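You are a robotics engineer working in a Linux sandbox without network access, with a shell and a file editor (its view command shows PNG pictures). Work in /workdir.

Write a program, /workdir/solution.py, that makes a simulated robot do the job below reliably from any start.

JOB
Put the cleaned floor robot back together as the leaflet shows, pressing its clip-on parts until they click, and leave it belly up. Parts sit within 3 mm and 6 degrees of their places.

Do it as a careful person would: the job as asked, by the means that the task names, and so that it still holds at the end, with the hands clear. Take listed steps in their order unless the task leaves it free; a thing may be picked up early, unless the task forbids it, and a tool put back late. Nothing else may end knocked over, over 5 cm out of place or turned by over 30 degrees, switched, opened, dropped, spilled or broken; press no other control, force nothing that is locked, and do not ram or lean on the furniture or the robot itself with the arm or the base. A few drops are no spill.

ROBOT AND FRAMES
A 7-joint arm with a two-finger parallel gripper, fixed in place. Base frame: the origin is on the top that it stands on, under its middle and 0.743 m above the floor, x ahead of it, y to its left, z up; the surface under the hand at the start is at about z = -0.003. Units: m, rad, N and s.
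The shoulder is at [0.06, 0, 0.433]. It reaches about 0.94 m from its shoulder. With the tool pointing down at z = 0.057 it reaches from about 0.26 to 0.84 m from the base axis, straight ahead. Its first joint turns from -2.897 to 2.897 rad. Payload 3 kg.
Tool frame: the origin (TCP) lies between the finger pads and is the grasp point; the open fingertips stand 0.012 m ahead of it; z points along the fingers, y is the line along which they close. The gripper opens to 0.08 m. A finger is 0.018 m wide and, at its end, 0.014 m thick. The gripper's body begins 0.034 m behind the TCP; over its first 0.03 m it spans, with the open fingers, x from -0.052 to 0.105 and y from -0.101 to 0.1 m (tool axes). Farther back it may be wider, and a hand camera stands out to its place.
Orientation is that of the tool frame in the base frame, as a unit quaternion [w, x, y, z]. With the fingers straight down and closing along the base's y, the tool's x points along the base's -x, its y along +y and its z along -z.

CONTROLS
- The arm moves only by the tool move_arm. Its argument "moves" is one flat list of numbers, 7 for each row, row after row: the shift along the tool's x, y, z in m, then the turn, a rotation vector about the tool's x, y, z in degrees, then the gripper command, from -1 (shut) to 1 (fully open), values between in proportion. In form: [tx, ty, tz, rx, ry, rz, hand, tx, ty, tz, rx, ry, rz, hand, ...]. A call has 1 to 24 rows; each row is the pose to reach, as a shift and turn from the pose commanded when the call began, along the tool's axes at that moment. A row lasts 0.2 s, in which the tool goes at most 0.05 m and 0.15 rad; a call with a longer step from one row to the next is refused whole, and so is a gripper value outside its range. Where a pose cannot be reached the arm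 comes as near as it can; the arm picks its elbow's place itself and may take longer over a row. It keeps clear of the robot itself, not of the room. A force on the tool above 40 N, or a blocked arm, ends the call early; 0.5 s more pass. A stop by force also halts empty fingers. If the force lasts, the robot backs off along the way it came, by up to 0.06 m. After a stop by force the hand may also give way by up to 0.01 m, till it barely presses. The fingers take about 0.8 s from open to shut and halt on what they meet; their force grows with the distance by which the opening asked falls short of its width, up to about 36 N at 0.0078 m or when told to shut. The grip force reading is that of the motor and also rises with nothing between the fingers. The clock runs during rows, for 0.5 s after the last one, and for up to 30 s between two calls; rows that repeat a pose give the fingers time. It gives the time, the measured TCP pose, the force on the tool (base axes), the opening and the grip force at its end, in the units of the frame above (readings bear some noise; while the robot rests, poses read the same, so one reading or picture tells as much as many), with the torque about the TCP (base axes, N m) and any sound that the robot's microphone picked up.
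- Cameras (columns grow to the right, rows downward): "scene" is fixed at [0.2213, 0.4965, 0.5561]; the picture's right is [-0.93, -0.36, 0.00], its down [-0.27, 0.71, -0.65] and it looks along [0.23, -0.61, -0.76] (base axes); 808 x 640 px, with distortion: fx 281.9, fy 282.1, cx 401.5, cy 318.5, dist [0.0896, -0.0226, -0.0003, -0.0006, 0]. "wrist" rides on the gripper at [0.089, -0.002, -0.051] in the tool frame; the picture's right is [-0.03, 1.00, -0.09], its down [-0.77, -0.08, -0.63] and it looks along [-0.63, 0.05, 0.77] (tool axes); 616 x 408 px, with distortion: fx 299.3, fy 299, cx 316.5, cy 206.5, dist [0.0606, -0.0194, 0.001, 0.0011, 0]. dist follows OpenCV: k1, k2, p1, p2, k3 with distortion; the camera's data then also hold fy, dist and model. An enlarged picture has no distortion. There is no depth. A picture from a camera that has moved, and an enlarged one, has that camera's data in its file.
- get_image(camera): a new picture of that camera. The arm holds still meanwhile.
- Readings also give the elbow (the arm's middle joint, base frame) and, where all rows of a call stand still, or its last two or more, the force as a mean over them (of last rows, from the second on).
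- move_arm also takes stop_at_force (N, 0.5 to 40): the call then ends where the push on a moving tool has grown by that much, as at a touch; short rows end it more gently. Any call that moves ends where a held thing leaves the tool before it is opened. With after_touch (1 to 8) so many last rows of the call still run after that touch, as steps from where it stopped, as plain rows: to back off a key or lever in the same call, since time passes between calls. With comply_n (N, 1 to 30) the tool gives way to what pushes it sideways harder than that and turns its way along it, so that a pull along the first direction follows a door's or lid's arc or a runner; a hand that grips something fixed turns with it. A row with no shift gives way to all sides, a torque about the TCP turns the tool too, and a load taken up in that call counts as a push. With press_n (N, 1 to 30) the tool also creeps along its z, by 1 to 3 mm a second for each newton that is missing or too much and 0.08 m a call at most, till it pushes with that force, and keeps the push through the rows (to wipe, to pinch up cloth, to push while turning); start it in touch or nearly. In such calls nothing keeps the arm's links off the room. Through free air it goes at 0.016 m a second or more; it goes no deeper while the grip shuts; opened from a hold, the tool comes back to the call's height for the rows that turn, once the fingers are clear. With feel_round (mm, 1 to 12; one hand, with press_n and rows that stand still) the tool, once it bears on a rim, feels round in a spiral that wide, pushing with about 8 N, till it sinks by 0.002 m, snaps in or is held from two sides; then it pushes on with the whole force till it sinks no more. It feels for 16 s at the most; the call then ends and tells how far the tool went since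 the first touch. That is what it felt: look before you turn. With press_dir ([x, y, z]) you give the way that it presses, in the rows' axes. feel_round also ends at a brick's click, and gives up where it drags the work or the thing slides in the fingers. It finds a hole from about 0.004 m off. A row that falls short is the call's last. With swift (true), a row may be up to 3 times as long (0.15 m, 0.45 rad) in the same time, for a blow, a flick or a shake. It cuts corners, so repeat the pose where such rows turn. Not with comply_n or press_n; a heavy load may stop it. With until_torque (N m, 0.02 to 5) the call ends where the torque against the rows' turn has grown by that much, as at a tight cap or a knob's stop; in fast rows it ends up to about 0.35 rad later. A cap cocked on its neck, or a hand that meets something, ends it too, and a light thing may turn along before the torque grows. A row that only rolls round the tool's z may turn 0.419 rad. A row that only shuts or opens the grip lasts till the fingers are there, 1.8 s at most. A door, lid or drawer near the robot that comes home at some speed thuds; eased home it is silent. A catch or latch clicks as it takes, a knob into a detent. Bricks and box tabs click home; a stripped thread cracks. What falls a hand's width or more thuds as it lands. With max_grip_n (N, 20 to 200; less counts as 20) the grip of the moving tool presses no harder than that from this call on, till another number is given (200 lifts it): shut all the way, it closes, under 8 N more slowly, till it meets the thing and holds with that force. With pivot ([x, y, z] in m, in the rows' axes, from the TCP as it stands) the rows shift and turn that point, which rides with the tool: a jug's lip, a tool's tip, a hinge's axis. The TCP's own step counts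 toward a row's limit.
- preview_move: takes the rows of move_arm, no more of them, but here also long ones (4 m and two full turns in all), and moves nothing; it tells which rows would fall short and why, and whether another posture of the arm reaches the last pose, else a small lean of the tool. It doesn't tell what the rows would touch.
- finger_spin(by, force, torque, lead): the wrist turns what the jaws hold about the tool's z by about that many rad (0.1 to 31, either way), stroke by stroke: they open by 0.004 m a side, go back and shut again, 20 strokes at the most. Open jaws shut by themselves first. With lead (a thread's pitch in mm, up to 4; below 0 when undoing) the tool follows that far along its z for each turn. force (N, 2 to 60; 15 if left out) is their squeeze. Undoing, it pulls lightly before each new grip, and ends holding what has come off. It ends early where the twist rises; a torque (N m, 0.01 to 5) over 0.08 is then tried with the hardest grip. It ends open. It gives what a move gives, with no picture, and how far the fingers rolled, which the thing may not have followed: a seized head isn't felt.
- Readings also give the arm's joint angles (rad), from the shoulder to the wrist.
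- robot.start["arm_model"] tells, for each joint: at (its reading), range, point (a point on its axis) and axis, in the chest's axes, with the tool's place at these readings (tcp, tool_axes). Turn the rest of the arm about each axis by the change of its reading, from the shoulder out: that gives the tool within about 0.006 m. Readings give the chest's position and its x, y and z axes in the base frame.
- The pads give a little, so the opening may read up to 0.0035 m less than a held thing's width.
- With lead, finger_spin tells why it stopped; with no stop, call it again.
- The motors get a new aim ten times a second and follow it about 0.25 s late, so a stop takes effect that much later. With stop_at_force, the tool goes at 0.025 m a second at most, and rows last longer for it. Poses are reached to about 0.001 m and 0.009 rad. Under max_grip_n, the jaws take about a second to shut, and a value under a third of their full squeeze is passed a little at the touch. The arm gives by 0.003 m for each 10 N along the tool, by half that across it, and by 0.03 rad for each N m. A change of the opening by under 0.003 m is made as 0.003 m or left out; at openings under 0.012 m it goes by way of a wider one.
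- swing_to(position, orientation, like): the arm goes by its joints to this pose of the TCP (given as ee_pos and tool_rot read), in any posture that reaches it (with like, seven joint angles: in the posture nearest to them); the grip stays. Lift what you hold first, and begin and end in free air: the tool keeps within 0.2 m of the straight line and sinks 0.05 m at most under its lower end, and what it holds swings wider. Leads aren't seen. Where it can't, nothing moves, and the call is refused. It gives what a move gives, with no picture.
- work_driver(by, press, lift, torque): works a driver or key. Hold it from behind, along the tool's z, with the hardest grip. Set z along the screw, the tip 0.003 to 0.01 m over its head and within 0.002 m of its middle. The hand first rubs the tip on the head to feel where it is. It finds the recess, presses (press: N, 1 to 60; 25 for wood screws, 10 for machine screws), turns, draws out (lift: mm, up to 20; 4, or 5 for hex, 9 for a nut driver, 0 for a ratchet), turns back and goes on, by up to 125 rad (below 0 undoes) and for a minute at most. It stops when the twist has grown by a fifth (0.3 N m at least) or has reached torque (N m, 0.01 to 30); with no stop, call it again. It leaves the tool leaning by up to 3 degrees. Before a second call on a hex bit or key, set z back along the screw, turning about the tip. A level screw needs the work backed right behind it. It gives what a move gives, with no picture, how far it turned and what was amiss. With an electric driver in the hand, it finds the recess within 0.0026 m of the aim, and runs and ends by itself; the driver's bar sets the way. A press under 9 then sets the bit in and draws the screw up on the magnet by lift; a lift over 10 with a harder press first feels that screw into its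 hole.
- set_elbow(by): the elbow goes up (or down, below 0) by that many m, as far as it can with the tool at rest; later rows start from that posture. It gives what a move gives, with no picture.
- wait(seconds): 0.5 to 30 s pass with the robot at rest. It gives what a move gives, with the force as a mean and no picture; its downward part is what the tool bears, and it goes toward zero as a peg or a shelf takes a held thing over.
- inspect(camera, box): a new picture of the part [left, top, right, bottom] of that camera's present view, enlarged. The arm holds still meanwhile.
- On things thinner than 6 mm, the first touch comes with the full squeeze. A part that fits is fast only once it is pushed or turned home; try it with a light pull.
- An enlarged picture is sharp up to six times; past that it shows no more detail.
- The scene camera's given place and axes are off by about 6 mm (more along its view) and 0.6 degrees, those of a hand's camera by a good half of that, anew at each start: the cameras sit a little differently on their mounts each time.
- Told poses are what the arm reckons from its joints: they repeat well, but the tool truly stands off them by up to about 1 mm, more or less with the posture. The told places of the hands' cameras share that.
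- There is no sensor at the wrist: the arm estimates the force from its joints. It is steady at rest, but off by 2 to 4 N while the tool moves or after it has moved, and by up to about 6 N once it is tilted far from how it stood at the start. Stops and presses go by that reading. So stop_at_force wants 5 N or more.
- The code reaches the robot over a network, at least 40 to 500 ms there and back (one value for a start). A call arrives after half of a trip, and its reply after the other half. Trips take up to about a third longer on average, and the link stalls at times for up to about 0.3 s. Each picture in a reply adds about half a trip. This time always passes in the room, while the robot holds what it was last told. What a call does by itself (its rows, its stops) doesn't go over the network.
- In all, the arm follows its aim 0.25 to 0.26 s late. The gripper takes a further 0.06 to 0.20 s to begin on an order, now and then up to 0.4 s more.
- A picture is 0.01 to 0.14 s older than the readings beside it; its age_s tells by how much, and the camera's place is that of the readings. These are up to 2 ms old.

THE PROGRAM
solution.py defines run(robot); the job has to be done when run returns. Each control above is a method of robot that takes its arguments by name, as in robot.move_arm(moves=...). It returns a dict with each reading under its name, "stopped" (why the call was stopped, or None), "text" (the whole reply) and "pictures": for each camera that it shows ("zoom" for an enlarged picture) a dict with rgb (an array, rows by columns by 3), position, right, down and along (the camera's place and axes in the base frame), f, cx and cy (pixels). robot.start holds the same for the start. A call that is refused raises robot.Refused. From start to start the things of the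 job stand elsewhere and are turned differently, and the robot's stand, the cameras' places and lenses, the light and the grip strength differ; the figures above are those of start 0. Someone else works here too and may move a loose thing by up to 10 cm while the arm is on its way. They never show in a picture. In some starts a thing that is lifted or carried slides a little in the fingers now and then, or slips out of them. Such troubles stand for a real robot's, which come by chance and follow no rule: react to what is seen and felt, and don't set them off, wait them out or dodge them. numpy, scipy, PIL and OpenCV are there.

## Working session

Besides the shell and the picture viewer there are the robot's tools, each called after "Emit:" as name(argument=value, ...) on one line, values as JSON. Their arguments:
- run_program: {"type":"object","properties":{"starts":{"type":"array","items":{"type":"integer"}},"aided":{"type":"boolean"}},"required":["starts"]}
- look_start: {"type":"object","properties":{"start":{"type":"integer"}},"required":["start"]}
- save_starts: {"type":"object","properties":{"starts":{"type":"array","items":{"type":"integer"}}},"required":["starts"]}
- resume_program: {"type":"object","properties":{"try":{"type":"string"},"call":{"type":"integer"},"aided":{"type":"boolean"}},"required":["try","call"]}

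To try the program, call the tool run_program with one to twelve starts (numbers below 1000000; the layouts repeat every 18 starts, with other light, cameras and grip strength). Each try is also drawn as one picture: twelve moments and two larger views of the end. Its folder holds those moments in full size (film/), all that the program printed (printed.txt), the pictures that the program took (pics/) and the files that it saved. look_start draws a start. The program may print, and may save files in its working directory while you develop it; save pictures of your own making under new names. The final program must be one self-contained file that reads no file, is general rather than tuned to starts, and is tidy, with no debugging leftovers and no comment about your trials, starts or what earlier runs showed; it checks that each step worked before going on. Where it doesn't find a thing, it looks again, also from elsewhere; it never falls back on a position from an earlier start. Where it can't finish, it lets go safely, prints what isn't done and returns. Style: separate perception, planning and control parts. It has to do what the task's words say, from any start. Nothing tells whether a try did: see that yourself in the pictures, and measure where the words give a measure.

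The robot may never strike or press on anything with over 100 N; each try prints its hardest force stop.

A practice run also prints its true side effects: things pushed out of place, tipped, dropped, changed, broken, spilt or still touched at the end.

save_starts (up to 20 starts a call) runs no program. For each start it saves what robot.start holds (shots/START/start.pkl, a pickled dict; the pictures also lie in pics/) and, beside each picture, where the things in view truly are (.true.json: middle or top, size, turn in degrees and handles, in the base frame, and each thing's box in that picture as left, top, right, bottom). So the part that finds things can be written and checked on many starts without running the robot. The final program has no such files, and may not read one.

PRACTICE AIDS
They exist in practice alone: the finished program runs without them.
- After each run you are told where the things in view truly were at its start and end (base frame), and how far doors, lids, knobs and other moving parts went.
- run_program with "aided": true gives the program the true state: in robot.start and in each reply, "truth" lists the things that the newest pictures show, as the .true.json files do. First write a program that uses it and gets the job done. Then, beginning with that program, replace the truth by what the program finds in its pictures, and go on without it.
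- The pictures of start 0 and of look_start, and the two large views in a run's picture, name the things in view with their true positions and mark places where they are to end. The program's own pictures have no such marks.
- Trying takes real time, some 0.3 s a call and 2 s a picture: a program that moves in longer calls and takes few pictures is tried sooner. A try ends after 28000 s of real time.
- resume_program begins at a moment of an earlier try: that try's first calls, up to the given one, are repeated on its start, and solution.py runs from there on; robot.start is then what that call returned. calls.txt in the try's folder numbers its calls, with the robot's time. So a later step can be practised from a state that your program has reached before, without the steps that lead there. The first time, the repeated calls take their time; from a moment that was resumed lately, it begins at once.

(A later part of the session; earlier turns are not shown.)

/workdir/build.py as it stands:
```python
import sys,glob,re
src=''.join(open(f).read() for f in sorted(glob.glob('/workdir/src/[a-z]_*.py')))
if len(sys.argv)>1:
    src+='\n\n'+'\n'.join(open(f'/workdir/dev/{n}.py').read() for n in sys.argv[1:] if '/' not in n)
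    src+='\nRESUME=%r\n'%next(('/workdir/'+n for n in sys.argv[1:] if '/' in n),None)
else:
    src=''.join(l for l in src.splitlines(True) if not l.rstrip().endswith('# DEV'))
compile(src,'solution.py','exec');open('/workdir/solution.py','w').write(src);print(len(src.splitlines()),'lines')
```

```bash
cd /workdir && python3 - <<'E'
import difflib
def L(r): 
    c=[l.split() for l in open(f'runs/{r}/calls.txt') if l[0].isdigit()]; t=[0]+[float(x[1]) for x in c]
    return [(x[3][0] if x[3][0]!='s' else 'S',round(t[i+1]-t[i],1)) for i,x in enumerate(c)]
a,b=L('037_start150'),L('038_start150')
def groups(a):
    G=[];cur=[]
    for i,(c,t) in enumerate(a):
        if c=='m': cur.append((i+1,t))
        elif cur: G.append(cur);cur=[]
    return G
A,B=groups(a),groups(b); print(len(A),len(B))
for g,h in zip(A,B):
    if len(g)!=len(h) or max(abs(x[1]-y[1]) for x,y in zip(g[1:] or g,h[1:] or h))>0.35: print(g[0][0],[x[1] for x in g],' | ',h[0][0],[x[1] for x in h])
E
./lgr 038_start150 68 112 150
```

```text
55 55
96 [3.0, 2.7, 1.5, 1.6]  |  93 [3.2, 2.5, 2.0, 1.5]
117 [1.9, 3.1, 1.7, 1.6, 1.4]  |  114 [1.7, 3.1, 2.0, 1.3]
170 [1.5, 2.8, 2.0, 1.3]  |  166 [1.6, 2.8, 1.8, 0.8, 1.2]
188 [2.2, 2.3, 1.0, 1.7, 1.7, 1.3, 1.3, 1.4]  |  185 [2.3, 2.3, 1.7, 1.8, 1.3, 1.3, 1.4]
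211 [2.5, 2.5, 0.9, 1.8, 1.0, 1.3, 1.3]  |  208 [2.3, 2.3, 1.7, 1.0, 1.3, 1.3]
239 [4.4, 2.9, 1.7, 1.8, 2.0, 2.0, 1.4]  |  235 [4.1, 2.0, 1.7, 1.1, 1.3, 1.4]
303 [1.3, 1.8, 1.7, 1.7, 1.8, 1.7, 1.7, 1.7, 1.8, 1.1, 1.1]  |  298 [1.7, 1.7, 1.8, 1.7, 1.7, 1.7, 1.8, 1.7, 1.1, 1.1]
320 [4.0, 0.9, 2.7, 2.1, 1.5]  |  314 [4.0, 0.9, 2.7, 1.6, 1.5]
363 [1.3, 3.2, 1.7, 1.6, 1.4]  |  357 [1.3, 3.2, 2.0, 1.4]
373 [4.3, 1.0, 2.7, 1.5, 1.3]  |  366 [3.9, 1.0, 2.7, 2.0, 1.6]
388 [1.3, 1.8, 1.7, 0.8, 1.3]  |  381 [1.3, 1.8, 2.0, 1.1]
431 [3.1, 2.3, 1.6, 1.7, 0.9]  |  423 [3.0, 2.3, 1.2, 1.7, 1.1]
480 [2.6, 2.4, 1.3, 1.7, 1.7, 1.4, 1.3, 1.3]  |  472 [2.6, 2.3, 1.5, 1.7, 1.1, 1.5, 1.4]
78 112: doubtful brush roller 0.823 {-0.7 -0.1 -0.5|0 t1} 
82 123: examined brush roller 0.91 0.912 0.991 {-0.9 -0.2 0.2|0 t0}  #1
82 123: doubtful axle clip 0.811 {1.5 -1.7 4.3|0 t1} 
84 130: examined axle clip 0.977 0.977 1 {0.5 -0.3 0.6|-0 t0}  #2
84 130: surveyed 15 21 
84 130: ---- checkpoint 
89 145: examined battery pack 0.977 0.977 1 {0.3 0.5 -2.3|0 t0}  #3
89 145: grasp battery pack 1.14 0.906 True 0.0737 0.08 
92 156: confirm 0.962 0.973 1 {0.1 0.7 -1.9|0 t0}  #4
95 164: gripped 0.0736 0.0737 [1.4 2 -0.5] 
97 166: in hand 0.996 0.61 <-0.1 0 -0.6|0 -0.2 0> {-0.1 1.2 -1.3|0 t0}  #5
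107 186: in hand 0.991 0.602 <0.1 0 -0.1|0.1 -0.1 0.1> {-0.3 0.9 -0.9|0 t0}  #6
107 186: body 0.886 0.309 <0.2 -0.3 -0.1|-0.1 0 0> 2  #7
109 192:   at 58.21 for 58 [1.9 -0.3 1.7] 
110 194:   > stopped in row 6: touch 
110 194: release at 44.59 0 
```

Emit:
resume_program(try="037_start150", call=243)

```text
start 150: the program crashed; ended at 462 s after 0 calls; force stops 0; side effects: vac guard is still touched; picture: runs/043_start150/film.png
truly, at the start (base frame, m): floor robot body middle [0.364, 0.072, 0.038], turned -94.0 degrees; battery pack middle [0.235, -0.134, 0.019], turned 81.0 degrees; brush roller middle [0.484, 0.506, 0.015], turned 78.0 degrees; dust box middle [0.265, 0.493, 0.023], turned -134.0 degrees; mesh screen middle [0.427, -0.153, 0.009], turned 83.0 degrees; pleated filter middle [0.39, -0.304, 0.008], turned -66.0 degrees; battery cover middle [0.191, -0.352, 0.007], turned -131.0 degrees; brush guard middle [0.597, 0.42, 0.008], turned -97.0 degrees; axle clip middle [0.363, 0.558, 0.001], turned -138.0 degrees; wheel module middle [0.368, 0.257, 0.032], turned 92.0 degrees; side brush middle [0.329, 0.327, 0.008], turned -50.0 degrees; axle clip middle [0.354, 0.486, 0.009], turned -51.0 degrees; wheel module middle [0.34, -0.131, 0.032], turned 85.0 degrees; side brush middle [0.322, -0.212, 0.008], turned 119.0 degrees; ball caster middle [0.329, 0.413, 0.016], turned -122.0 degrees; mop plate middle [0.498, -0.239, 0.008], turned -90.0 degrees
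truly, at the end (base frame, m): floor robot body middle [0.364, 0.072, 0.038], turned -94.0 degrees; brush roller middle [0.376, 0.071, 0.054], turned -94.0 degrees; dust box middle [0.265, 0.493, 0.023], turned -134.0 degrees; mesh screen middle [0.427, -0.153, 0.009], turned 83.0 degrees; battery cover middle [0.296, 0.077, 0.069], turned -94.0 degrees; brush guard middle [0.376, 0.072, 0.073], turned -94.0 degrees; axle clip middle [0.37, -0.018, 0.068], turned -94.0 degrees; wheel module middle [0.368, 0.257, 0.032], turned 92.0 degrees; side brush middle [0.329, 0.327, 0.008], turned -50.0 degrees; axle clip middle [0.382, 0.162, 0.068], turned -94.0 degrees; wheel module middle [0.341, -0.131, 0.032], turned 85.0 degrees; ball caster middle [0.329, 0.413, 0.016], turned -122.0 degrees; mop plate middle [0.498, -0.239, 0.008], turned -90.0 degrees; service mat middle [0.364, 0.072, -0.001], turned -94.0 degrees; leaflet middle [0.671, 0.092, 0.125], turned -96.0 degrees
{'stopped': None, 'heard': None, 'contact_force': [-3.4, 0.3, 31.5], 'ee_pos': [0.3757, 0.0715, 0.0862]}  ['stopped', 'text', 'time_s', 'ee_pos', 'tool_rot', 'contact_force', 'moment', 'width', 'grasp_force', 'joint angles', 'elbow', "joints allow a turn about the tool's z of", 'chest position', 'chest axes', 'pictures', 'arm_model']
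SystemError: probe
```

```bash
cd /workdir && cat > solution.py <<'E'
import sys
def run(robot):
    def show(s): print({k:s.get(k) for k in ("time_s","stopped","heard","contact_force","ee_pos","width")})
    show(robot.move_arm(moves=sum(([0,0,0.0006*i,0,0,0,-1] for i in range(1,6)),[]),stop_at_force=5.1))
    show(robot.move_arm(moves=[0,0,0,0,0,0,-0.51]*2))
    show(robot.move_arm(moves=sum(([0,0,-0.01*i,0,0,0,-.51] for i in range(1,4)),[])))
    sys.tracebacklimit=0
    raise SystemError("probe")
E
sed -n 238,246p runs/037_start150/calls.txt; grep -h "passed its limit" runs/0[23]*/log.txt | sed 's/.*limit at//' | sort | uniq -c | sort -k2 -n | cut -c1-30 | tr '\n' ';'; grep -H "passed its limit at \([5-9][0-9]\|4[5-9]\|1[0-9][0-9]\) " runs/0[23]*/log.txt | cut -c1-130
```

```text
238 451.0 s inspect
239 455.4 s move_arm
240 458.3 s move_arm
241 460.0 s move_arm
242 461.8 s move_arm
243 463.8 s move_arm
244 465.8 s move_arm
245 467.2 s move_arm
246 469.3 s swing_to
      2  40 N (the readings ar;     27  40 N (the readings ar;      1  41 N (the readings ar;      1  44 N (the readings ar;      2  45 N (the readings ar;      1  49 N (the readings ar;      1  50 N (the readings ar;      1  53 N (the readings ar;      1  54 N (the readings ar;      1  62 N (the readings ar;      1  207 N (the readings a;      1  207 N (the readings a;runs/021_start1/log.txt:109 187:   > stopped in row 6: the force on the tool passed its limit at 45 N (the readings are from after
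runs/021_start1/log.txt:110 188:   > stopped in row 4: the force on the tool passed its limit at 50 N (the readings are from after
runs/023_start41/log.txt:358 646:   > stopped in row 1: the force on the tool passed its limit at 62 N (the readings are from afte
runs/023_start49/log.txt:305 621:   > stopped: the force on the tool passed its limit at 49 N (the readings are from after the sto
runs/028_start68/log.txt:507 804:   > heard: snap | stopped in row 12: the force on the tool passed its limit at 45 N (the reading
runs/028_start69/log.txt:557 1115:   > heard: snap | stopped in row 8: the force on the tool passed its limit at 54 N (the reading
runs/032_start0/log.txt:95 171:   > stopped in row 5: the force on the tool passed its limit at 53 N (the readings are from after 
```

Emit:
resume_program(try="037_start150", call=242)

```text
start 150: the program crashed; ended at 464 s after 3 calls; force stops 0; side effects: none; picture: runs/044_start150/film.png
truly, at the start (base frame, m): floor robot body middle [0.364, 0.072, 0.038], turned -94.0 degrees; battery pack middle [0.235, -0.134, 0.019], turned 81.0 degrees; brush roller middle [0.484, 0.506, 0.015], turned 78.0 degrees; dust box middle [0.265, 0.493, 0.023], turned -134.0 degrees; mesh screen middle [0.427, -0.153, 0.009], turned 83.0 degrees; pleated filter middle [0.39, -0.304, 0.008], turned -66.0 degrees; battery cover middle [0.191, -0.352, 0.007], turned -131.0 degrees; brush guard middle [0.597, 0.42, 0.008], turned -97.0 degrees; axle clip middle [0.363, 0.558, 0.001], turned -138.0 degrees; wheel module middle [0.368, 0.257, 0.032], turned 92.0 degrees; side brush middle [0.329, 0.327, 0.008], turned -50.0 degrees; axle clip middle [0.354, 0.486, 0.009], turned -51.0 degrees; wheel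 module middle [0.34, -0.131, 0.032], turned 85.0 degrees; side brush middle [0.322, -0.212, 0.008], turned 119.0 degrees; ball caster middle [0.329, 0.413, 0.016], turned -122.0 degrees; mop plate middle [0.498, -0.239, 0.008], turned -90.0 degrees
truly, at the end (base frame, m): floor robot body middle [0.364, 0.072, 0.038], turned -94.0 degrees; brush roller middle [0.376, 0.071, 0.054], turned -94.0 degrees; dust box middle [0.265, 0.493, 0.023], turned -134.0 degrees; mesh screen middle [0.427, -0.153, 0.009], turned 83.0 degrees; battery cover middle [0.296, 0.077, 0.069], turned -94.0 degrees; brush guard middle [0.376, 0.072, 0.073], turned -94.0 degrees; axle clip middle [0.37, -0.018, 0.068], turned -94.0 degrees; wheel module middle [0.368, 0.257, 0.032], turned 92.0 degrees; side brush middle [0.329, 0.327, 0.008], turned -50.0 degrees; axle clip middle [0.382, 0.162, 0.068], turned -94.0 degrees; wheel module middle [0.341, -0.131, 0.032], turned 85.0 degrees; ball caster middle [0.329, 0.413, 0.016], turned -122.0 degrees; mop plate middle [0.498, -0.239, 0.008], turned -90.0 degrees; service mat middle [0.364, 0.072, -0.001], turned -94.0 degrees; leaflet middle [0.671, 0.092, 0.125], turned -96.0 degrees
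{'time_s': 461.3, 'stopped': "stopped in row 5: the force on the tool changed by as much as was asked; the commanded pose now lies on the row's line, as far along as the tool got", 'heard': None, 'contact_force': [0.0, 0.5, 3.1], 'ee_pos': [0.3756, 0.0715, 0.0863], 'width': 0.0126}
{'time_s': 462.7, 'stopped': None, 'heard': None, 'contact_force': [1.6, 0.6, 1.0], 'ee_pos': [0.375, 0.0706, 0.0863], 'width': 0.0197}
{'time_s': 464.0, 'stopped': None, 'heard': None, 'contact_force': [2.6, 1.3, -0.4], 'ee_pos': [0.3752, 0.0707, 0.1165], 'width': 0.0197}
SystemError: probe
```

```bash
cd /workdir && sed -i '/stop_at_force=5.1/d' solution.py; grep -h -B3 -A3 "207 N" runs/*/log.txt | cut -c1-150 | head -20;  grep -l "207 N" runs/*/log.txt
```

```text
353 639: gripped 0.0278 0.0287 [0.8 -2.2 1.9] 
355 641: in hand 0.999 0.614 <0.0 0.1 -0.1|0.0 0.4 -0.0> {0.5 0.0 1.3|1 t0}  #36
357 645:   ~ moved side brush [8 -3 0] 4 
357 645:   > stopped: the force on the tool passed its limit at 207 N (the readings are from after the stop) 
357 645: skip axle clip a swing was stopped (the force on the tool passed its limit at 207 N (the readings are from after the stop); the commanded pos
358 646:   ~ moved axle clip [-10 -9 -8] -5 
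358 646:   > stopped in row 1: the force on the tool passed its limit at 62 N (the readings are from after the stop) 
361 650: examined side brush 0.98 0.98 0.898 {-0.1 0.5 1.1|1 t0}  #37
runs/023_start41/log.txt
```

Emit:
resume_program(try="037_start150", call=243)

```text
start 150: the program crashed; ended at 465 s after 2 calls; force stops 0; side effects: the hand isn't clear of vac guard; picture: runs/045_start150/film.png
truly, at the start (base frame, m): floor robot body middle [0.364, 0.072, 0.038], turned -94.0 degrees; battery pack middle [0.235, -0.134, 0.019], turned 81.0 degrees; brush roller middle [0.484, 0.506, 0.015], turned 78.0 degrees; dust box middle [0.265, 0.493, 0.023], turned -134.0 degrees; mesh screen middle [0.427, -0.153, 0.009], turned 83.0 degrees; pleated filter middle [0.39, -0.304, 0.008], turned -66.0 degrees; battery cover middle [0.191, -0.352, 0.007], turned -131.0 degrees; brush guard middle [0.597, 0.42, 0.008], turned -97.0 degrees; axle clip middle [0.363, 0.558, 0.001], turned -138.0 degrees; wheel module middle [0.368, 0.257, 0.032], turned 92.0 degrees; side brush middle [0.329, 0.327, 0.008], turned -50.0 degrees; axle clip middle [0.354, 0.486, 0.009], turned -51.0 degrees; wheel module middle [0.34, -0.131, 0.032], turned 85.0 degrees; side brush middle [0.322, -0.212, 0.008], turned 119.0 degrees; ball caster middle [0.329, 0.413, 0.016], turned -122.0 degrees; mop plate middle [0.498, -0.239, 0.008], turned -90.0 degrees
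truly, at the end (base frame, m): floor robot body middle [0.364, 0.072, 0.038], turned -94.0 degrees; brush roller middle [0.376, 0.071, 0.054], turned -94.0 degrees; dust box middle [0.265, 0.493, 0.023], turned -134.0 degrees; mesh screen middle [0.427, -0.153, 0.009], turned 83.0 degrees; battery cover middle [0.296, 0.077, 0.069], turned -94.0 degrees; brush guard middle [0.376, 0.072, 0.073], turned -94.0 degrees; axle clip middle [0.37, -0.018, 0.068], turned -94.0 degrees; wheel module middle [0.368, 0.257, 0.032], turned 92.0 degrees; side brush middle [0.329, 0.327, 0.008], turned -50.0 degrees; axle clip middle [0.382, 0.162, 0.068], turned -94.0 degrees; ball caster middle [0.329, 0.413, 0.016], turned -122.0 degrees; mop plate middle [0.498, -0.239, 0.008], turned -90.0 degrees; service mat middle [0.364, 0.072, -0.001], turned -94.0 degrees; leaflet middle [0.671, 0.092, 0.125], turned -96.0 degrees
{'time_s': 463.7, 'stopped': None, 'heard': None, 'contact_force': [1.2, 1.2, 1.3], 'ee_pos': [0.3756, 0.0715, 0.0861], 'width': 0.0197}
{'time_s': 465.0, 'stopped': None, 'heard': None, 'contact_force': [0.8, 1.9, 1.0], 'ee_pos': [0.3736, 0.0708, 0.1067], 'width': 0.0197}
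SystemError: probe
```

```bash
cd /workdir && python3 - <<'E'
def L(r): 
    c=[l.split() for l in open(f'runs/{r}/calls.txt') if l[0].isdigit()]; t=[0]+[float(x[1]) for x in c]
    return [(x[3][0] if x[3][0]!='s' else 'S',round(t[i+1]-t[i],1)) for i,x in enumerate(c)]
a,b=L('037_start150'),L('038_start150')
def groups(a):
    G=[];cur=[]
    for i,(c,t) in enumerate(a):
        if c=='S': cur.append((i+1,t))
        elif cur: G.append(cur);cur=[]
    return G
print(' '.join(f'{c}{t}' for c,t in a[62:110])); print(' '.join(f'{c}{t}' for c,t in b[62:107]))
A,B=groups(a),groups(b); print(len(A),len(B))
for g,h in zip(A[::-1],B[::-1]):
    if g[0][0]>84 and (len(g)!=len(h) or max(abs(x[1]-y[1]) for x,y in zip(g[1:] or [(0,0)],h[1:] or [(0,0)]))>0.35): print(g[0][0],[x[1] for x in g],' | ',h[0][0],[x[1] for x in h])
E
```

```text
S6.8 S2.2 i0.2 i0.3 i0.3 i0.4 S5.0 i0.2 i0.4 i0.3 i0.3 S9.8 i0.2 i0.3 i0.3 i0.4 S7.3 S3.1 S2.4 i0.2 S8.1 i0.2 i0.3 S7.0 i0.2 S7.0 S2.4 S2.3 S4.5 i0.2 S7.4 S3.5 i0.3 m3.0 m2.7 m1.5 m1.6 i0.2 S2.4 S2.4 S2.1 S3.4 S2.4 S3.5 S2.4 S2.2 i0.2 i0.4
S5.2 S2.7 i0.3 i0.3 i0.3 i0.3 S3.8 i0.2 i0.4 i0.3 i0.3 S7.9 i0.2 i0.3 i0.4 i0.3 S6.3 S3.8 i0.2 i0.5 S5.9 i0.2 S6.2 S2.2 S2.3 S4.5 i0.2 S7.5 S3.3 i0.2 m3.2 m2.5 m2.0 m1.5 i0.2 S2.3 S2.5 S2.0 S3.4 S2.4 S3.5 S2.4 S2.2 i0.2 i0.3
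74 73
354 [2.1, 1.8]  |  348 [2.1, 2.5]
207 [2.7, 2.2, 2.1]  |  203 [2.5, 2.4, 2.2, 1.2]
```

```bash
cd /workdir && cat > solution.py <<'E'
import sys
def run(robot):
    sys.tracebacklimit=0
    raise SystemError("probe")
E
```

```text
(no output)
```

Emit:
resume_program(try="037_start150", call=500)

```text
refused: call: 1 to 494 in that try
```

```bash
cd /workdir && tail -9 runs/037_start150/calls.txt; wc -l runs/037_start150/calls.txt runs/038_start150/calls.txt;  ./lg 038_start150 "refus" 200; for s in 144 145 146 147 148 149 151 152 153; do echo -n "$(wc -l < runs/037_start$s/calls.txt) "; done
```

```text
486 921.0 s move_arm
487 922.3 s move_arm
488 926.7 s swing_to
489 928.4 s move_arm
490 928.7 s inspect
491 929.0 s inspect
492 930.8 s swing_to
493 931.0 s inspect
494 931.3 s inspect
  494 runs/037_start150/calls.txt
  485 runs/038_start150/calls.txt
  979 total
98 168:   refusal it found no way there; nothing moved 
98 168: refused [-0.583 0.328 0.117 2.74 2.62 -0.082 0.197] [-0.629 0.319 0.0657 2.77 1.31 -0.0241 -1.61] 
103 182:   refusal it found no way there; nothing moved 
103 182: refused [0.283 0.335 0.108 2.73 1.24 -0.059 -0.798] [0.277 0.371 0.199 2.65 2.62 -0.148 1.05] 
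286 517:   refusal it found no way there; nothing moved 
286 517: refused [0.101 0.33 0.222 2.59 1.25 -0.075 0.627] [-0.468 0.411 0.432 2.46 2.62 -0.348 0.494] 
419 764:   refusal it found no way there; nothing moved 
419 764: refused [-0.695 0.59 0.017 2.72 0.056 -0.166 0.332] [0.0267 0.313 0.0621 2.79 2.64 -0.054 0.135] 
442 814:   refusal it found no way there; nothing moved 
442 814: refused [0.939 0.386 -0.024 2.6 0.033 0.162 0.716] [0.6 0.42 0.26 2.55 2.61 -0.209 0.907] 
443 816:   refusal it found no way there; nothing moved 
443 816: refused [0.731 0.403 0.147 2.58 1.27 -0.028 0.843] [0.6 0.42 0.26 2.55 2.61 -0.209 0.907] 
467 861:   refusal it found no way there; nothing moved 
467 861: refused [0.956 0.408 0.031 2.4 -0.037 0.34 -0.723] [0.277 0.228 0.326 2.8 2.67 -0.159 0.596] 
487 609 527 596 636 698 512 488 566 
```

Emit:
resume_program(try="037_start150", call=494)

```text
start 150: the program crashed; ended at 931 s after 0 calls; force stops 0; side effects: none; picture: runs/046_start150/film.png
truly, at the start (base frame, m): floor robot body middle [0.364, 0.072, 0.038], turned -94.0 degrees; battery pack middle [0.235, -0.134, 0.019], turned 81.0 degrees; brush roller middle [0.484, 0.506, 0.015], turned 78.0 degrees; dust box middle [0.265, 0.493, 0.023], turned -134.0 degrees; mesh screen middle [0.427, -0.153, 0.009], turned 83.0 degrees; pleated filter middle [0.39, -0.304, 0.008], turned -66.0 degrees; battery cover middle [0.191, -0.352, 0.007], turned -131.0 degrees; brush guard middle [0.597, 0.42, 0.008], turned -97.0 degrees; axle clip middle [0.363, 0.558, 0.001], turned -138.0 degrees; wheel module middle [0.368, 0.257, 0.032], turned 92.0 degrees; side brush middle [0.329, 0.327, 0.008], turned -50.0 degrees; axle clip middle [0.354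, 0.486, 0.009], turned -51.0 degrees; wheel module middle [0.34, -0.131, 0.032], turned 85.0 degrees; side brush middle [0.322, -0.212, 0.008], turned 119.0 degrees; ball caster middle [0.329, 0.413, 0.016], turned -122.0 degrees; mop plate middle [0.498, -0.239, 0.008], turned -90.0 degrees
truly, at the end (base frame, m): floor robot body middle [0.364, 0.073, 0.038], turned -94.0 degrees; brush roller middle [0.376, 0.072, 0.054], turned -94.0 degrees; dust box middle [0.444, 0.067, 0.052], turned -94.0 degrees; pleated filter middle [0.444, 0.068, 0.076], turned 86.0 degrees; battery cover middle [0.297, 0.077, 0.069], turned -94.0 degrees; brush guard middle [0.376, 0.072, 0.073], turned -94.0 degrees; axle clip middle [0.37, -0.018, 0.068], turned -94.0 degrees; wheel module middle [0.368, -0.05, 0.054], turned -94.0 degrees; side brush middle [0.262, 0.191, 0.074], turned 146.0 degrees; axle clip middle [0.382, 0.162, 0.068], turned -94.0 degrees; wheel module middle [0.385, 0.194, 0.054], turned 86.0 degrees; side brush middle [0.266, -0.02, 0.074], turned 26.0 degrees; ball caster middle [0.241, 0.081, 0.069], turned -27.0 degrees; mop plate middle [0.49, 0.064, 0.073], turned -94.0 degrees; service mat middle [0.364, 0.072, -0.001], turned -94.0 degrees; leaflet middle [0.671, 0.092, 0.125], turned -96.0 degrees
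SystemError: probe
```

```bash
cd /workdir && python3 build.py aid devlog; cat dev/devlog.py | head -60
```

```text
2436 lines
# ---- development only ----
import time as _time, pickle as _pickle, os as _os, traceback as _tb
_LOG = open('log.txt', 'w'); _N = [0, 0.0, 0]; _T0 = _time.time()
def _fmt(v):
    if isinstance(v, np.ndarray) and v.shape == (4, 4):
        return '<%.1f %.1f %.1f|%.1f %.1f %.1f>' % (*v[:3, 3] * 1e3, *np.degrees(rotation_vector(v[:3, :3])))
    if isinstance(v, np.ndarray): return '[' + ' '.join('%.3g' % x for x in v.ravel()) + ']'
    if isinstance(v, (float, np.floating)): return '%.4g' % v if abs(v) >= 10 else '%.3g' % v
    return str(v)
def log(*a, show=None):
    tag = ''
    if show is not None and show.matches:
        _N[2] += 1; tag = ' #%d' % _N[2]; ims = []
        for m in show.matches:
            im = (255 * (m.view.rgb[:, :, ::-1] / 255.) ** .7).astype(np.uint8).copy()
            for p, k in zip(m.view.project(m.points)[0], m.pull(0, .3e-3)[1]):
                cv2.circle(im, tuple(int(v) for v in np.round(p * 16)), 18, (0, 255, 0) if k > .5 else (0, 0, 255), -1, cv2.LINE_AA, 4)
            ims.append(im)
        h = max(i.shape[0] for i in ims)
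        cv2.imwrite('fit%03d.jpg' % _N[2], np.hstack([np.pad(i, ((0, h - i.shape[0]), (0, 4), (0, 0))) for i in ims[-4:]]), [cv2.IMWRITE_JPEG_QUALITY, 80])
    print('%d %.0f:' % (_N[0], _N[1]), *map(_fmt, a), tag, file=_LOG, flush=True)
class _Spy:
    def __init__(s, r): s.r = r; s.start = r.start; s.Refused = r.Refused; s.known = []; s.job = None; _SPY.append(s); _note(s, r.start.get('truth'))
    def __getattr__(s, n):
        def call(**k):
            rep = getattr(s.r, n)(**k); _N[0] += 1; _N[1] = rep.get('time_s', _N[1]); _note(s, rep.get('truth')); s.last = rep
            known = ('time_s', 'ee_pos', 'tool_rot', 'contact_force', 'moment', 'width', 'grasp_force', 'joint', 'elbow', 'chest', 'truth', 'mean force', 'stops so far')
            extra = [l for l in rep['text'].split('\n') if not l.startswith(known)]
            if extra and n != 'inspect': log('  >', ' | '.join(extra).replace('the force on the tool changed by as much as was asked', 'touch').split('; the commanded')[0][:200])
            return rep
        return call
_SPY = []
def off(kind, pose):
    T = _SPY[0].known; s = T[0]['size'][0] / .301 if T else 1
    P = [true_pose(t, s) for t in T if t['name'] == kind.name]
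    if not P: return '-'
    p = min(P, key=lambda p: distance(p, pose)); d = (inverse(p) @ pose)[:3, 3] * 1e3
    return '{%.1f %.1f %.1f|%.0f t%.0f}' % (*d, np.degrees(wrap(yaw_of(pose) - yaw_of(p), 2 * np.pi if kind is ROLLER else kind.period)), np.degrees(tilt_of(pose)))
def _note(spy, truth):
    for t in truth or []:
        same = [u for u in spy.known if u['name'] == t['name']]
        if 'centre' not in t or (t['name'] not in KINDS and t['name'] != 'floor robot body'): continue
        seen = [u['centre'] for u in truth if u['name'] == t['name'] and u is not t]
        dist = lambda u: np.linalg.norm(np.subtract(u['centre'], t['centre'])) + (u['centre'] in seen)
        u = min(same, key=dist, default=None); n = len(KINDS[t['name']].seats) if t['name'] in KINDS else 1
        if u is None or (len(same) < n and dist(u) > .12): spy.known.append(dict(t)); continue
        job = getattr(spy, 'job', None); held = job and job.hand.load and job.hand.load.kind.name == t['name']
        if dist(u) > .0025 and not held: log('  ~ moved', t['name'], np.subtract(t['centre'], u['centre']) * 1e3, t['yaw'] - u['yaw'], 't%s' % t.get('tilt'))
        u.update(centre=t['centre'], yaw=t['yaw'], tilt=t.get('tilt', 0))
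def checkpoint(job):
    w = job.world; job.arm.robot.job = job; pack = lambda L: [(s.pose, s.half, s.cylinder) for s in L]
    st = dict(body=w.body, scale=w.scale, parts=[(p.kind.name, p.pose, p.seat) for p in w.parts], leaflet=pack(w.leaflet), heaps=pack(w.heaps), bench=w.bench, lost=job.lost_at, tumbled=[k.name for k in w.tumbled],
              mount=job.camera.mount, goal=job.arm.goal, opening=job.arm.opening, start={k: v for k, v in job.arm.robot.start.items() if k != 'pictures'}, wrist=job.camera.lens, n=_N[0], known=job.arm.robot.known)
    st['wrist'] = dict(st['wrist'], rgb=np.zeros(st['wrist']['rgb'].shape[:2] + (0,)))
    _pickle.dump(st, open('ck%d.pkl' % _N[0], 'wb')); log('---- checkpoint')
def _resume(robot, path):
    st = _pickle.load(open(path, 'rb')); now = robot.start; robot.start = dict(st['start'], pictures=dict(wrist=st['wrist'])); job = Job(robot); job.arm._read(dict(now, stopped=None)); _N[0] = st['n']
    w = job.world; w.body, w.scale, w.bench, job.lost_at, robot.known = st['body'], st['scale'], st['bench'], st['lost'], st['known']
    w.parts = [Part(KINDS[n], p, s) for n, p, s in st['parts']]; w.leaflet, w.heaps = ([Solid(*c) for c in st[k]] for k in ('leaflet', 'heaps'))
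    job.camera.mount[:] = st['mount']; job.arm.goal, job.arm.opening = st['goal'], st['opening']
```

Emit:
run_program(starts=[150,168,186,154,155,156,158,160], aided=true)

```text
start 150: the program ran to its end; ended at 938 s after 498 calls; force stops 0; side effects: none; picture: runs/047_start150/film.png
truly, at the start (base frame, m): floor robot body middle [0.364, 0.072, 0.038], turned -94.0 degrees; battery pack middle [0.235, -0.134, 0.019], turned 81.0 degrees; brush roller middle [0.484, 0.506, 0.015], turned 78.0 degrees; dust box middle [0.265, 0.493, 0.023], turned -134.0 degrees; mesh screen middle [0.427, -0.153, 0.009], turned 83.0 degrees; pleated filter middle [0.39, -0.304, 0.008], turned -66.0 degrees; battery cover middle [0.191, -0.352, 0.007], turned -131.0 degrees; brush guard middle [0.597, 0.42, 0.008], turned -97.0 degrees; axle clip middle [0.363, 0.558, 0.001], turned -138.0 degrees; wheel module middle [0.368, 0.257, 0.032], turned 92.0 degrees; side brush middle [0.329, 0.327, 0.008], turned -50.0 degrees; axle clip middle [0.354, 0.486, 0.009], turned -51.0 degrees; wheel module middle [0.34, -0.131, 0.032], turned 85.0 degrees; side brush middle [0.322, -0.212, 0.008], turned 119.0 degrees; ball caster middle [0.329, 0.413, 0.016], turned -122.0 degrees; mop plate middle [0.498, -0.239, 0.008], turned -90.0 degrees
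truly, at the end (base frame, m): floor robot body middle [0.366, 0.072, 0.038], turned -94.0 degrees; brush roller middle [0.379, 0.071, 0.054], turned -94.0 degrees; dust box middle [0.446, 0.066, 0.052], turned -94.0 degrees; pleated filter middle [0.446, 0.065, 0.076], turned 86.0 degrees; battery cover middle [0.299, 0.077, 0.069], turned -94.0 degrees; brush guard middle [0.378, 0.071, 0.073], turned -94.0 degrees; axle clip middle [0.371, -0.019, 0.068], turned -95.0 degrees; wheel module middle [0.369, -0.051, 0.054], turned -94.0 degrees; side brush middle [0.265, 0.191, 0.074], turned 145.0 degrees; axle clip middle [0.385, 0.161, 0.068], turned -94.0 degrees; wheel module middle [0.388, 0.193, 0.054], turned 86.0 degrees; side brush middle [0.268, -0.02, 0.074], turned 25.0 degrees; ball caster middle [0.243, 0.082, 0.069], turned -8.0 degrees; mop plate middle [0.491, 0.063, 0.072], turned -94.0 degrees; service mat middle [0.364, 0.072, -0.001], turned -94.0 degrees; leaflet middle [0.671, 0.092, 0.125], turned -96.0 degrees
All parts are home.

start 168: the program ran to its end; ended at 942 s after 530 calls; force stops 2, the hardest at 56 N; side effects: none; picture: runs/047_start168/film.png
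truly, at the start (base frame, m): floor robot body middle [0.364, 0.072, 0.038], turned -94.0 degrees; battery pack middle [0.235, -0.134, 0.019], turned 81.0 degrees; brush roller middle [0.484, 0.506, 0.015], turned 78.0 degrees; dust box middle [0.265, 0.493, 0.023], turned -134.0 degrees; mesh screen middle [0.427, -0.153, 0.009], turned 83.0 degrees; pleated filter middle [0.39, -0.304, 0.008], turned -66.0 degrees; battery cover middle [0.191, -0.352, 0.007], turned -131.0 degrees; brush guard middle [0.597, 0.42, 0.008], turned -97.0 degrees; axle clip middle [0.363, 0.558, 0.001], turned -138.0 degrees; wheel module middle [0.368, 0.257, 0.032], turned 92.0 degrees; side brush middle [0.329, 0.327, 0.008], turned -50.0 degrees; axle clip middle [0.354, 0.486, 0.009], turned -51.0 degrees; wheel module middle [0.34, -0.131, 0.032], turned 85.0 degrees; side brush middle [0.322, -0.212, 0.008], turned 119.0 degrees; ball caster middle [0.329, 0.413, 0.016], turned -122.0 degrees; mop plate middle [0.498, -0.239, 0.008], turned -90.0 degrees
truly, at the end (base frame, m): floor robot body middle [0.365, 0.073, 0.038], turned -94.0 degrees; brush roller middle [0.377, 0.071, 0.054], turned -94.0 degrees; dust box middle [0.445, 0.067, 0.052], turned -94.0 degrees; pleated filter middle [0.445, 0.067, 0.076], turned 86.0 degrees; battery cover middle [0.298, 0.078, 0.069], turned -95.0 degrees; brush guard middle [0.377, 0.072, 0.073], turned -94.0 degrees; axle clip middle [0.37, -0.018, 0.068], turned -94.0 degrees; wheel module middle [0.368, -0.05, 0.054], turned -94.0 degrees; side brush middle [0.263, 0.191, 0.074], turned 146.0 degrees; axle clip middle [0.384, 0.162, 0.068], turned -94.0 degrees; wheel module middle [0.386, 0.194, 0.054], turned 86.0 degrees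; side brush middle [0.267, -0.02, 0.074], turned 26.0 degrees; ball caster middle [0.242, 0.082, 0.069], turned -7.0 degrees; mop plate middle [0.49, 0.063, 0.072], turned -94.0 degrees; service mat middle [0.364, 0.072, -0.001], turned -94.0 degrees; leaflet middle [0.671, 0.092, 0.125], turned -96.0 degrees
battery pack: it has moved
All parts are home.

start 186: the program ran to its end; ended at 931 s after 501 calls; force stops 1, the hardest at 40 N; side effects: none; picture: runs/047_start186/film.png
truly, at the start (base frame, m): floor robot body middle [0.364, 0.072, 0.038], turned -94.0 degrees; battery pack middle [0.235, -0.134, 0.019], turned 81.0 degrees; brush roller middle [0.484, 0.506, 0.015], turned 78.0 degrees; dust box middle [0.265, 0.493, 0.023], turned -134.0 degrees; mesh screen middle [0.427, -0.153, 0.009], turned 83.0 degrees; pleated filter middle [0.39, -0.304, 0.008], turned -66.0 degrees; battery cover middle [0.191, -0.352, 0.007], turned -131.0 degrees; brush guard middle [0.597, 0.42, 0.008], turned -97.0 degrees; axle clip middle [0.363, 0.558, 0.001], turned -138.0 degrees; wheel module middle [0.368, 0.257, 0.032], turned 92.0 degrees; side brush middle [0.329, 0.327, 0.008], turned -50.0 degrees; axle clip middle [0.354, 0.486, 0.009], turned -51.0 degrees; wheel module middle [0.34, -0.131, 0.032], turned 85.0 degrees; side brush middle [0.322, -0.212, 0.008], turned 119.0 degrees; ball caster middle [0.329, 0.413, 0.016], turned -122.0 degrees; mop plate middle [0.498, -0.239, 0.008], turned -90.0 degrees
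truly, at the end (base frame, m): floor robot body middle [0.366, 0.072, 0.038], turned -94.0 degrees; brush roller middle [0.377, 0.071, 0.054], turned -94.0 degrees; dust box middle [0.445, 0.066, 0.052], turned -94.0 degrees; pleated filter middle [0.446, 0.066, 0.076], turned 85.0 degrees; battery cover middle [0.298, 0.077, 0.069], turned -94.0 degrees; brush guard middle [0.377, 0.071, 0.073], turned -94.0 degrees; axle clip middle [0.37, -0.019, 0.068], turned -94.0 degrees; wheel module middle [0.368, -0.051, 0.055], turned -94.0 degrees; side brush middle [0.264, 0.19, 0.074], turned 146.0 degrees; axle clip middle [0.384, 0.161, 0.068], turned -94.0 degrees; wheel module middle [0.387, 0.193, 0.054], turned 86.0 degrees; side brush middle [0.267, -0.02, 0.074], turned 26.0 degrees; ball caster middle [0.242, 0.081, 0.069], turned -24.0 degrees; mop plate middle [0.49, 0.062, 0.072], turned -94.0 degrees; service mat middle [0.364, 0.072, -0.001], turned -94.0 degrees; leaflet middle [0.671, 0.092, 0.125], turned -96.0 degrees
All parts are home.

start 154: the program ran to its end; ended at 1516 s after 700 calls; force stops 0; side effects: none; picture: runs/047_start154/film.png
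truly, at the start (base frame, m): floor robot body middle [0.343, 0.214, 0.039], turned -79.0 degrees; battery pack middle [0.244, -0.005, 0.02], turned 90.0 degrees; brush roller middle [0.334, 0.585, 0.017], turned -87.0 degrees; dust box middle [0.175, 0.647, 0.024], turned 173.0 degrees; mesh screen middle [0.429, -0.018, 0.01], turned 98.0 degrees; pleated filter middle [0.403, -0.209, 0.009], turned -40.0 degrees; battery cover middle [0.22, -0.208, 0.008], turned 63.0 degrees; brush guard middle [0.48, 0.609, 0.012], turned -90.0 degrees; axle clip middle [0.23, 0.515, 0.01], turned 31.0 degrees; wheel module middle [0.312, 0.427, 0.034], turned 113.0 degrees; side brush middle [0.168, 0.442, 0.009], turned -63.0 degrees; axle clip middle [0.047, 0.463, 0.002], turned 27.0 degrees; wheel module middle [0.346, 0.01, 0.034], turned 97.0 degrees; side brush middle [0.362, -0.094, 0.009], turned 27.0 degrees; ball caster middle [0.271, 0.576, 0.017], turned 7.0 degrees; mop plate middle [0.507, -0.074, 0.009], turned 106.0 degrees
truly, at the end (base frame, m): floor robot body middle [0.344, 0.214, 0.039], turned -79.0 degrees; brush roller middle [0.355, 0.217, 0.056], turned -79.0 degrees; dust box middle [0.424, 0.23, 0.054], turned -79.0 degrees; pleated filter middle [0.424, 0.229, 0.079], turned 101.0 degrees; battery cover middle [0.275, 0.201, 0.071], turned 101.0 degrees; brush guard middle [0.355, 0.216, 0.075], turned -79.0 degrees; axle clip middle [0.372, 0.126, 0.07], turned 101.0 degrees; wheel module middle [0.332, 0.339, 0.056], turned 101.0 degrees; side brush middle [0.251, 0.093, 0.077], turned 161.0 degrees; axle clip middle [0.338, 0.307, 0.07], turned 101.0 degrees; wheel module middle [0.378, 0.093, 0.056], turned -79.0 degrees; side brush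 middle [0.211, 0.304, 0.077], turned 161.0 degrees; ball caster middle [0.219, 0.191, 0.071], turned 123.0 degrees; mop plate middle [0.47, 0.238, 0.075], turned 101.0 degrees; service mat middle [0.338, 0.218, 0.0], turned -85.0 degrees; leaflet middle [0.664, 0.306, 0.126], turned -85.0 degrees
side brush: it slipped out of the fingers
All parts are home.

start 155: the program ran to its end; ended at 930 s after 525 calls; force stops 0; side effects: none; picture: runs/047_start155/film.png
truly, at the start (base frame, m): floor robot body middle [0.374, 0.09, 0.04], turned -88.0 degrees; battery pack middle [0.243, -0.143, 0.021], turned 104.0 degrees; brush roller middle [0.408, 0.406, 0.018], turned -92.0 degrees; dust box middle [0.245, 0.472, 0.025], turned -140.0 degrees; mesh screen middle [0.44, -0.165, 0.011], turned 72.0 degrees; pleated filter middle [0.366, -0.336, 0.01], turned -147.0 degrees; battery cover middle [0.199, -0.352, 0.009], turned 21.0 degrees; brush guard middle [0.511, 0.425, 0.013], turned 79.0 degrees; axle clip middle [0.154, 0.321, 0.003], turned -91.0 degrees; wheel module middle [0.354, 0.282, 0.034], turned 99.0 degrees; side brush middle [0.239, 0.337, 0.01], turned 64.0 degrees; axle clip middle [0.355, 0.541, 0.003], turned 111.0 degrees; wheel module middle [0.347, -0.125, 0.034], turned 85.0 degrees; side brush middle [0.335, -0.194, 0.01], turned 159.0 degrees; ball caster middle [0.259, 0.409, 0.018], turned -134.0 degrees; mop plate middle [0.499, -0.264, 0.01], turned 88.0 degrees
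truly, at the end (base frame, m): floor robot body middle [0.374, 0.09, 0.04], turned -88.0 degrees; brush roller middle [0.385, 0.091, 0.057], turned -88.0 degrees; dust box middle [0.455, 0.093, 0.054], turned -88.0 degrees; pleated filter middle [0.454, 0.092, 0.079], turned -88.0 degrees; battery cover middle [0.306, 0.088, 0.071], turned -88.0 degrees; brush guard middle [0.386, 0.091, 0.075], turned 92.0 degrees; axle clip middle [0.383, 0.181, 0.07], turned 92.0 degrees; wheel module middle [0.382, 0.213, 0.056], turned 92.0 degrees; side brush middle [0.27, 0.181, 0.076], turned -88.0 degrees; axle clip middle [0.389, 0.0, 0.07], turned -88.0 degrees; wheel module middle [0.39, -0.033, 0.056], turned 92.0 degrees; side brush middle [0.285, -0.013, 0.076], turned 32.0 degrees; ball caster middle [0.25, 0.086, 0.071], turned -11.0 degrees; mop plate middle [0.5, 0.094, 0.075], turned -88.0 degrees; service mat middle [0.368, 0.075, 0.001], turned -92.0 degrees; leaflet middle [0.684, 0.084, 0.127], turned -90.0 degrees
All parts are home.

start 156: the program ran to its end; ended at 1404 s after 652 calls; force stops 0; side effects: none; picture: runs/047_start156/film.png
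truly, at the start (base frame, m): floor robot body middle [0.47, 0.052, 0.044], turned -125.0 degrees; battery pack middle [0.182, -0.138, 0.025], turned 70.0 degrees; brush roller middle [0.681, 0.297, 0.022], turned -126.0 degrees; dust box middle [0.643, 0.47, 0.029], turned -91.0 degrees; mesh screen middle [0.382, -0.192, 0.015], turned 37.0 degrees; pleated filter middle [0.295, -0.302, 0.015], turned -127.0 degrees; battery cover middle [0.172, -0.262, 0.014], turned -45.0 degrees; brush guard middle [0.814, 0.213, 0.017], turned -163.0 degrees; axle clip middle [0.583, 0.323, 0.015], turned 14.0 degrees; wheel module middle [0.559, 0.219, 0.039], turned 61.0 degrees; side brush middle [0.482, 0.333, 0.014], turned 43.0 degrees; axle clip middle [0.563, 0.385, 0.015], turned 169.0 degrees; wheel module middle [0.32, -0.091, 0.039], turned 29.0 degrees; ball caster middle [0.494, 0.397, 0.022], turned 10.0 degrees; mop plate middle [0.392, -0.294, 0.014], turned 48.0 degrees; service mat middle [0.457, 0.046, 0.005], turned -126.0 degrees
truly, at the end (base frame, m): floor robot body middle [0.471, 0.052, 0.044], turned -125.0 degrees; brush roller middle [0.481, 0.046, 0.061], turned -125.0 degrees; dust box middle [0.538, 0.006, 0.058], turned -125.0 degrees; pleated filter middle [0.538, 0.005, 0.083], turned 55.0 degrees; battery cover middle [0.415, 0.091, 0.076], turned 55.0 degrees; brush guard middle [0.481, 0.045, 0.08], turned -125.0 degrees; axle clip middle [0.428, -0.03, 0.075], turned 55.0 degrees; wheel module middle [0.552, 0.147, 0.06], turned 55.0 degrees; side brush middle [0.46, 0.197, 0.081], turned -5.0 degrees; axle clip middle [0.533, 0.12, 0.075], turned -125.0 degrees; wheel module middle [0.41, -0.056, 0.06], turned -125.0 degrees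; side brush middle [0.322, 0.034, 0.081], turned 115.0 degrees; ball caster middle [0.369, 0.124, 0.075], turned -20.0 degrees; mop plate middle [0.575, -0.021, 0.079], turned 55.0 degrees; service mat middle [0.458, 0.046, 0.005], turned -126.0 degrees; leaflet middle [0.734, -0.087, 0.131], turned -126.0 degrees
wheel module: it slipped out of the fingers
ball caster: it slipped out of the fingers
All parts are home.

start 158: the program ran to its end; ended at 1493 s after 626 calls; force stops 0; side effects: none; picture: runs/047_start158/film.png
truly, at the start (base frame, m): floor robot body middle [0.461, 0.012, 0.04], turned -135.0 degrees; battery pack middle [0.213, -0.072, 0.021], turned 58.0 degrees; brush roller middle [0.757, 0.339, 0.018], turned 128.0 degrees; dust box middle [0.619, 0.383, 0.025], turned 50.0 degrees; mesh screen middle [0.366, -0.202, 0.012], turned 53.0 degrees; pleated filter middle [0.2, -0.328, 0.011], turned -161.0 degrees; battery cover middle [0.07, -0.212, 0.01], turned -126.0 degrees; brush guard middle [0.851, 0.18, 0.014], turned -167.0 degrees; axle clip middle [0.704, 0.458, 0.004], turned 71.0 degrees; wheel module middle [0.596, 0.177, 0.035], turned -94.0 degrees; side brush middle [0.529, 0.297, 0.011], turned 26.0 degrees; axle clip middle [0.682, 0.315, 0.012], turned -63.0 degrees; wheel module middle [0.32, -0.117, 0.035], turned 65.0 degrees; side brush middle [0.285, -0.177, 0.011], turned 20.0 degrees; ball caster middle [0.641, 0.287, 0.019], turned -102.0 degrees; mop plate middle [0.333, -0.355, 0.011], turned -137.0 degrees
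truly, at the end (base frame, m): floor robot body middle [0.462, 0.012, 0.04], turned -135.0 degrees; brush roller middle [0.471, 0.005, 0.057], turned -135.0 degrees; dust box middle [0.518, -0.043, 0.054], turned 45.0 degrees; pleated filter middle [0.518, -0.044, 0.078], turned -135.0 degrees; battery cover middle [0.415, 0.06, 0.071], turned -135.0 degrees; brush guard middle [0.47, 0.004, 0.075], turned -135.0 degrees; axle clip middle [0.407, -0.058, 0.07], turned 45.0 degrees; wheel module middle [0.556, 0.089, 0.056], turned -135.0 degrees; side brush middle [0.476, 0.153, 0.076], turned -15.0 degrees; axle clip middle [0.533, 0.067, 0.07], turned 45.0 degrees; wheel module middle [0.385, -0.081, 0.056], turned -135.0 degrees; side brush middle [0.316, 0.021, 0.076], turned 105.0 degrees; ball caster middle [0.377, 0.099, 0.071], turned 156.0 degrees; mop plate middle [0.549, -0.076, 0.074], turned 45.0 degrees; service mat middle [0.468, 0.019, 0.002], turned -133.0 degrees; leaflet middle [0.732, -0.189, 0.128], turned -132.0 degrees
side brush: it slipped out of the fingers
All parts are home.

start 160: the program ran to its end; ended at 1002 s after 519 calls; force stops 0; side effects: none; picture: runs/047_start160/film.png
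truly, at the start (base frame, m): floor robot body middle [0.361, 0.077, 0.039], turned -86.0 degrees; battery pack middle [0.259, -0.152, 0.021], turned 95.0 degrees; brush roller middle [0.411, 0.307, 0.019], turned -174.0 degrees; dust box middle [0.187, 0.455, 0.025], turned -65.0 degrees; mesh screen middle [0.445, -0.182, 0.012], turned 111.0 degrees; pleated filter middle [0.463, -0.384, 0.008], turned -157.0 degrees; battery cover middle [0.281, -0.361, 0.011], turned -85.0 degrees; brush guard middle [0.437, 0.445, 0.014], turned 141.0 degrees; axle clip middle [0.174, 0.352, 0.012], turned -152.0 degrees; wheel module middle [0.346, 0.248, 0.034], turned 86.0 degrees; side brush middle [0.263, 0.312, 0.011], turned -178.0 degrees; axle clip middle [0.264, 0.406, 0.012], turned 180.0 degrees; wheel module middle [0.38, -0.109, 0.034], turned 104.0 degrees; side brush middle [0.371, -0.255, 0.011], turned -123.0 degrees; ball caster middle [0.055, 0.284, 0.011], turned 108.0 degrees; mop plate middle [0.515, -0.224, 0.011], turned -91.0 degrees
truly, at the end (base frame, m): floor robot body middle [0.361, 0.078, 0.039], turned -86.0 degrees; brush roller middle [0.371, 0.079, 0.055], turned -86.0 degrees; dust box middle [0.437, 0.083, 0.053], turned -86.0 degrees; pleated filter middle [0.437, 0.082, 0.076], turned -86.0 degrees; battery cover middle [0.296, 0.073, 0.069], turned -86.0 degrees; brush guard middle [0.372, 0.078, 0.073], turned 94.0 degrees; axle clip middle [0.366, 0.164, 0.068], turned -86.0 degrees; wheel module middle [0.364, 0.195, 0.055], turned 94.0 degrees; side brush middle [0.249, 0.176, 0.074], turned 154.0 degrees; axle clip middle [0.378, -0.007, 0.068], turned 94.0 degrees; wheel module middle [0.38, -0.038, 0.055], turned 94.0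 degrees; side brush middle [0.272, -0.039, 0.074], turned -86.0 degrees; ball caster middle [0.243, 0.07, 0.069], turned 53.0 degrees; mop plate middle [0.48, 0.086, 0.072], turned 94.0 degrees; service mat middle [0.358, 0.061, 0.003], turned -84.0 degrees; leaflet middle [0.686, 0.147, 0.129], turned -84.0 degrees
battery pack: it has moved
All parts are home.
```

```bash
cd /workdir && for s in 168 186; do grep -B9 -A4 "passed its limit" runs/047_start$s/log.txt | cut -c1-170; echo; done; ./knocks 047
```

```text
170 323: ---- checkpoint 
173 328: examined axle clip 0.893 0.893 1 {0.2 0.3 -1.3|-0 t0}  #23
173 328: grasp axle clip 0.0368 0 True 0.0291 0.045 
175 335: confirm 0.91 0.963 1 {0.8 0.3 -2.3|-0 t0}  #24
179 343: gripped 0.0284 0.0291 [2.2 0.1 1.5] 
181 344: in hand 0.991 0.747 <0.0 -0.1 -0.3|-0.0 1.9 0.0> {0.8 -0.2 -2.1|-0 t2}  #25
184 348: in hand 0.92 0.758 <0.7 -0.1 -0.4|-0.1 0.2 0.1> {0.3 -0.5 -1.9|0 t0}  #26
184 348: body 0.916 0.23 <-0.6 0.9 -0.1|-0.1 -0.0 -0.3> 1  #27
186 353:   at 66.16 for 62 [-4.6 -1.5 15.1] 
187 357:   > the tool went since the first touch: [-0.0007, -0.0015, -0.0039] | stopped in row 5: the force on the tool passed its limit at 56 N (the readings are from af
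188 358:   at 62.36 for 62 [-0.3 -0.6 3.8] 
190 360:   bears [-3.1 -2.3 16.9] [0.1 0.1 4.72] 
191 362:   bears [-2.6 -0.9 25.6] [0.54 0.26 7.62] 
192 363:   > stopped in row 4: touch 
192 363:   at 63.08 for 61 [2.1 -0.1 0.8] 
193 365:   > the tool went since the first touch: [-0.0001, 0.0, -0.0002] | heard: snap | stopped in row 4: the force on the tool passed its limit at 51 N (the readings a
195 368:   bears [-0.7 -1.1 13.4] [0.1 0 2.8] 
196 369:   bears [-2.3 -2.4 23.4] [0.36 0.28 5.7] 
197 370:   > heard: pop | stopped in row 3: touch 
197 370:   at 62.67 for 61 [-1 -0.5 1] 

412 770:   bears [-6 -1.4 25.7] [1.25 -0.91 9.73] 
413 772:   at 66.79 for 68 [0.3 1.4 1.6] 
413 772:   at 66.79 for 68 [0.3 1.4 1.6] 
413 772: release at 66.79 1 
415 775: SEATED mop plate 1 {-0.6 -0.9 -2.1|-1 t0} 
415 775: ---- checkpoint 
418 779: examined side brush 0.963 0.963 1 {0.1 0.1 -2.2|-1 t0}  #65
418 779: grasp side brush 0.139 0.116 True 0.0232 0.039 
420 788: confirm 0.939 0.933 0.932 {-0.1 0.3 -2.1|-1 t0}  #66
424 798:   > stopped in row 1: the force on the tool passed its limit at 40 N (the readings are from after the stop) 
424 798: gripped 0.0221 0.0232 [1.6 1.6 1.5] 
426 799: in hand 0.961 0.501 <0.0 0.1 5.3|-0.2 1.8 0.9> {-0.4 -0.8 -1.6|-0 t2}  #67
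427 802:   refusal it found no way there; nothing moved 
427 802: refused [0.918 0.37 -0.007 2.6 0.012 0.173 0.735] [0.464 0.439 0.373 2.52 2.59 -0.271 0.881] 

047_start150 166 brush roller release : body 24, pack 24, cover 23
047_start150 168 brush roller release : body 26, pack 26, cover 25
047_start155 181 axle clip confirm : brush 20
047_start160 403 pleated filter examined : plate 47
047_start168 164 brush roller release : body 24, pack 24, cover 23
047_start168 166 brush roller release : body 26, pack 26, cover 26
047_start186 160 brush roller release : body 24, pack 24, cover 24
047_start186 162 brush roller release : body 26, pack 26, cover 25
```

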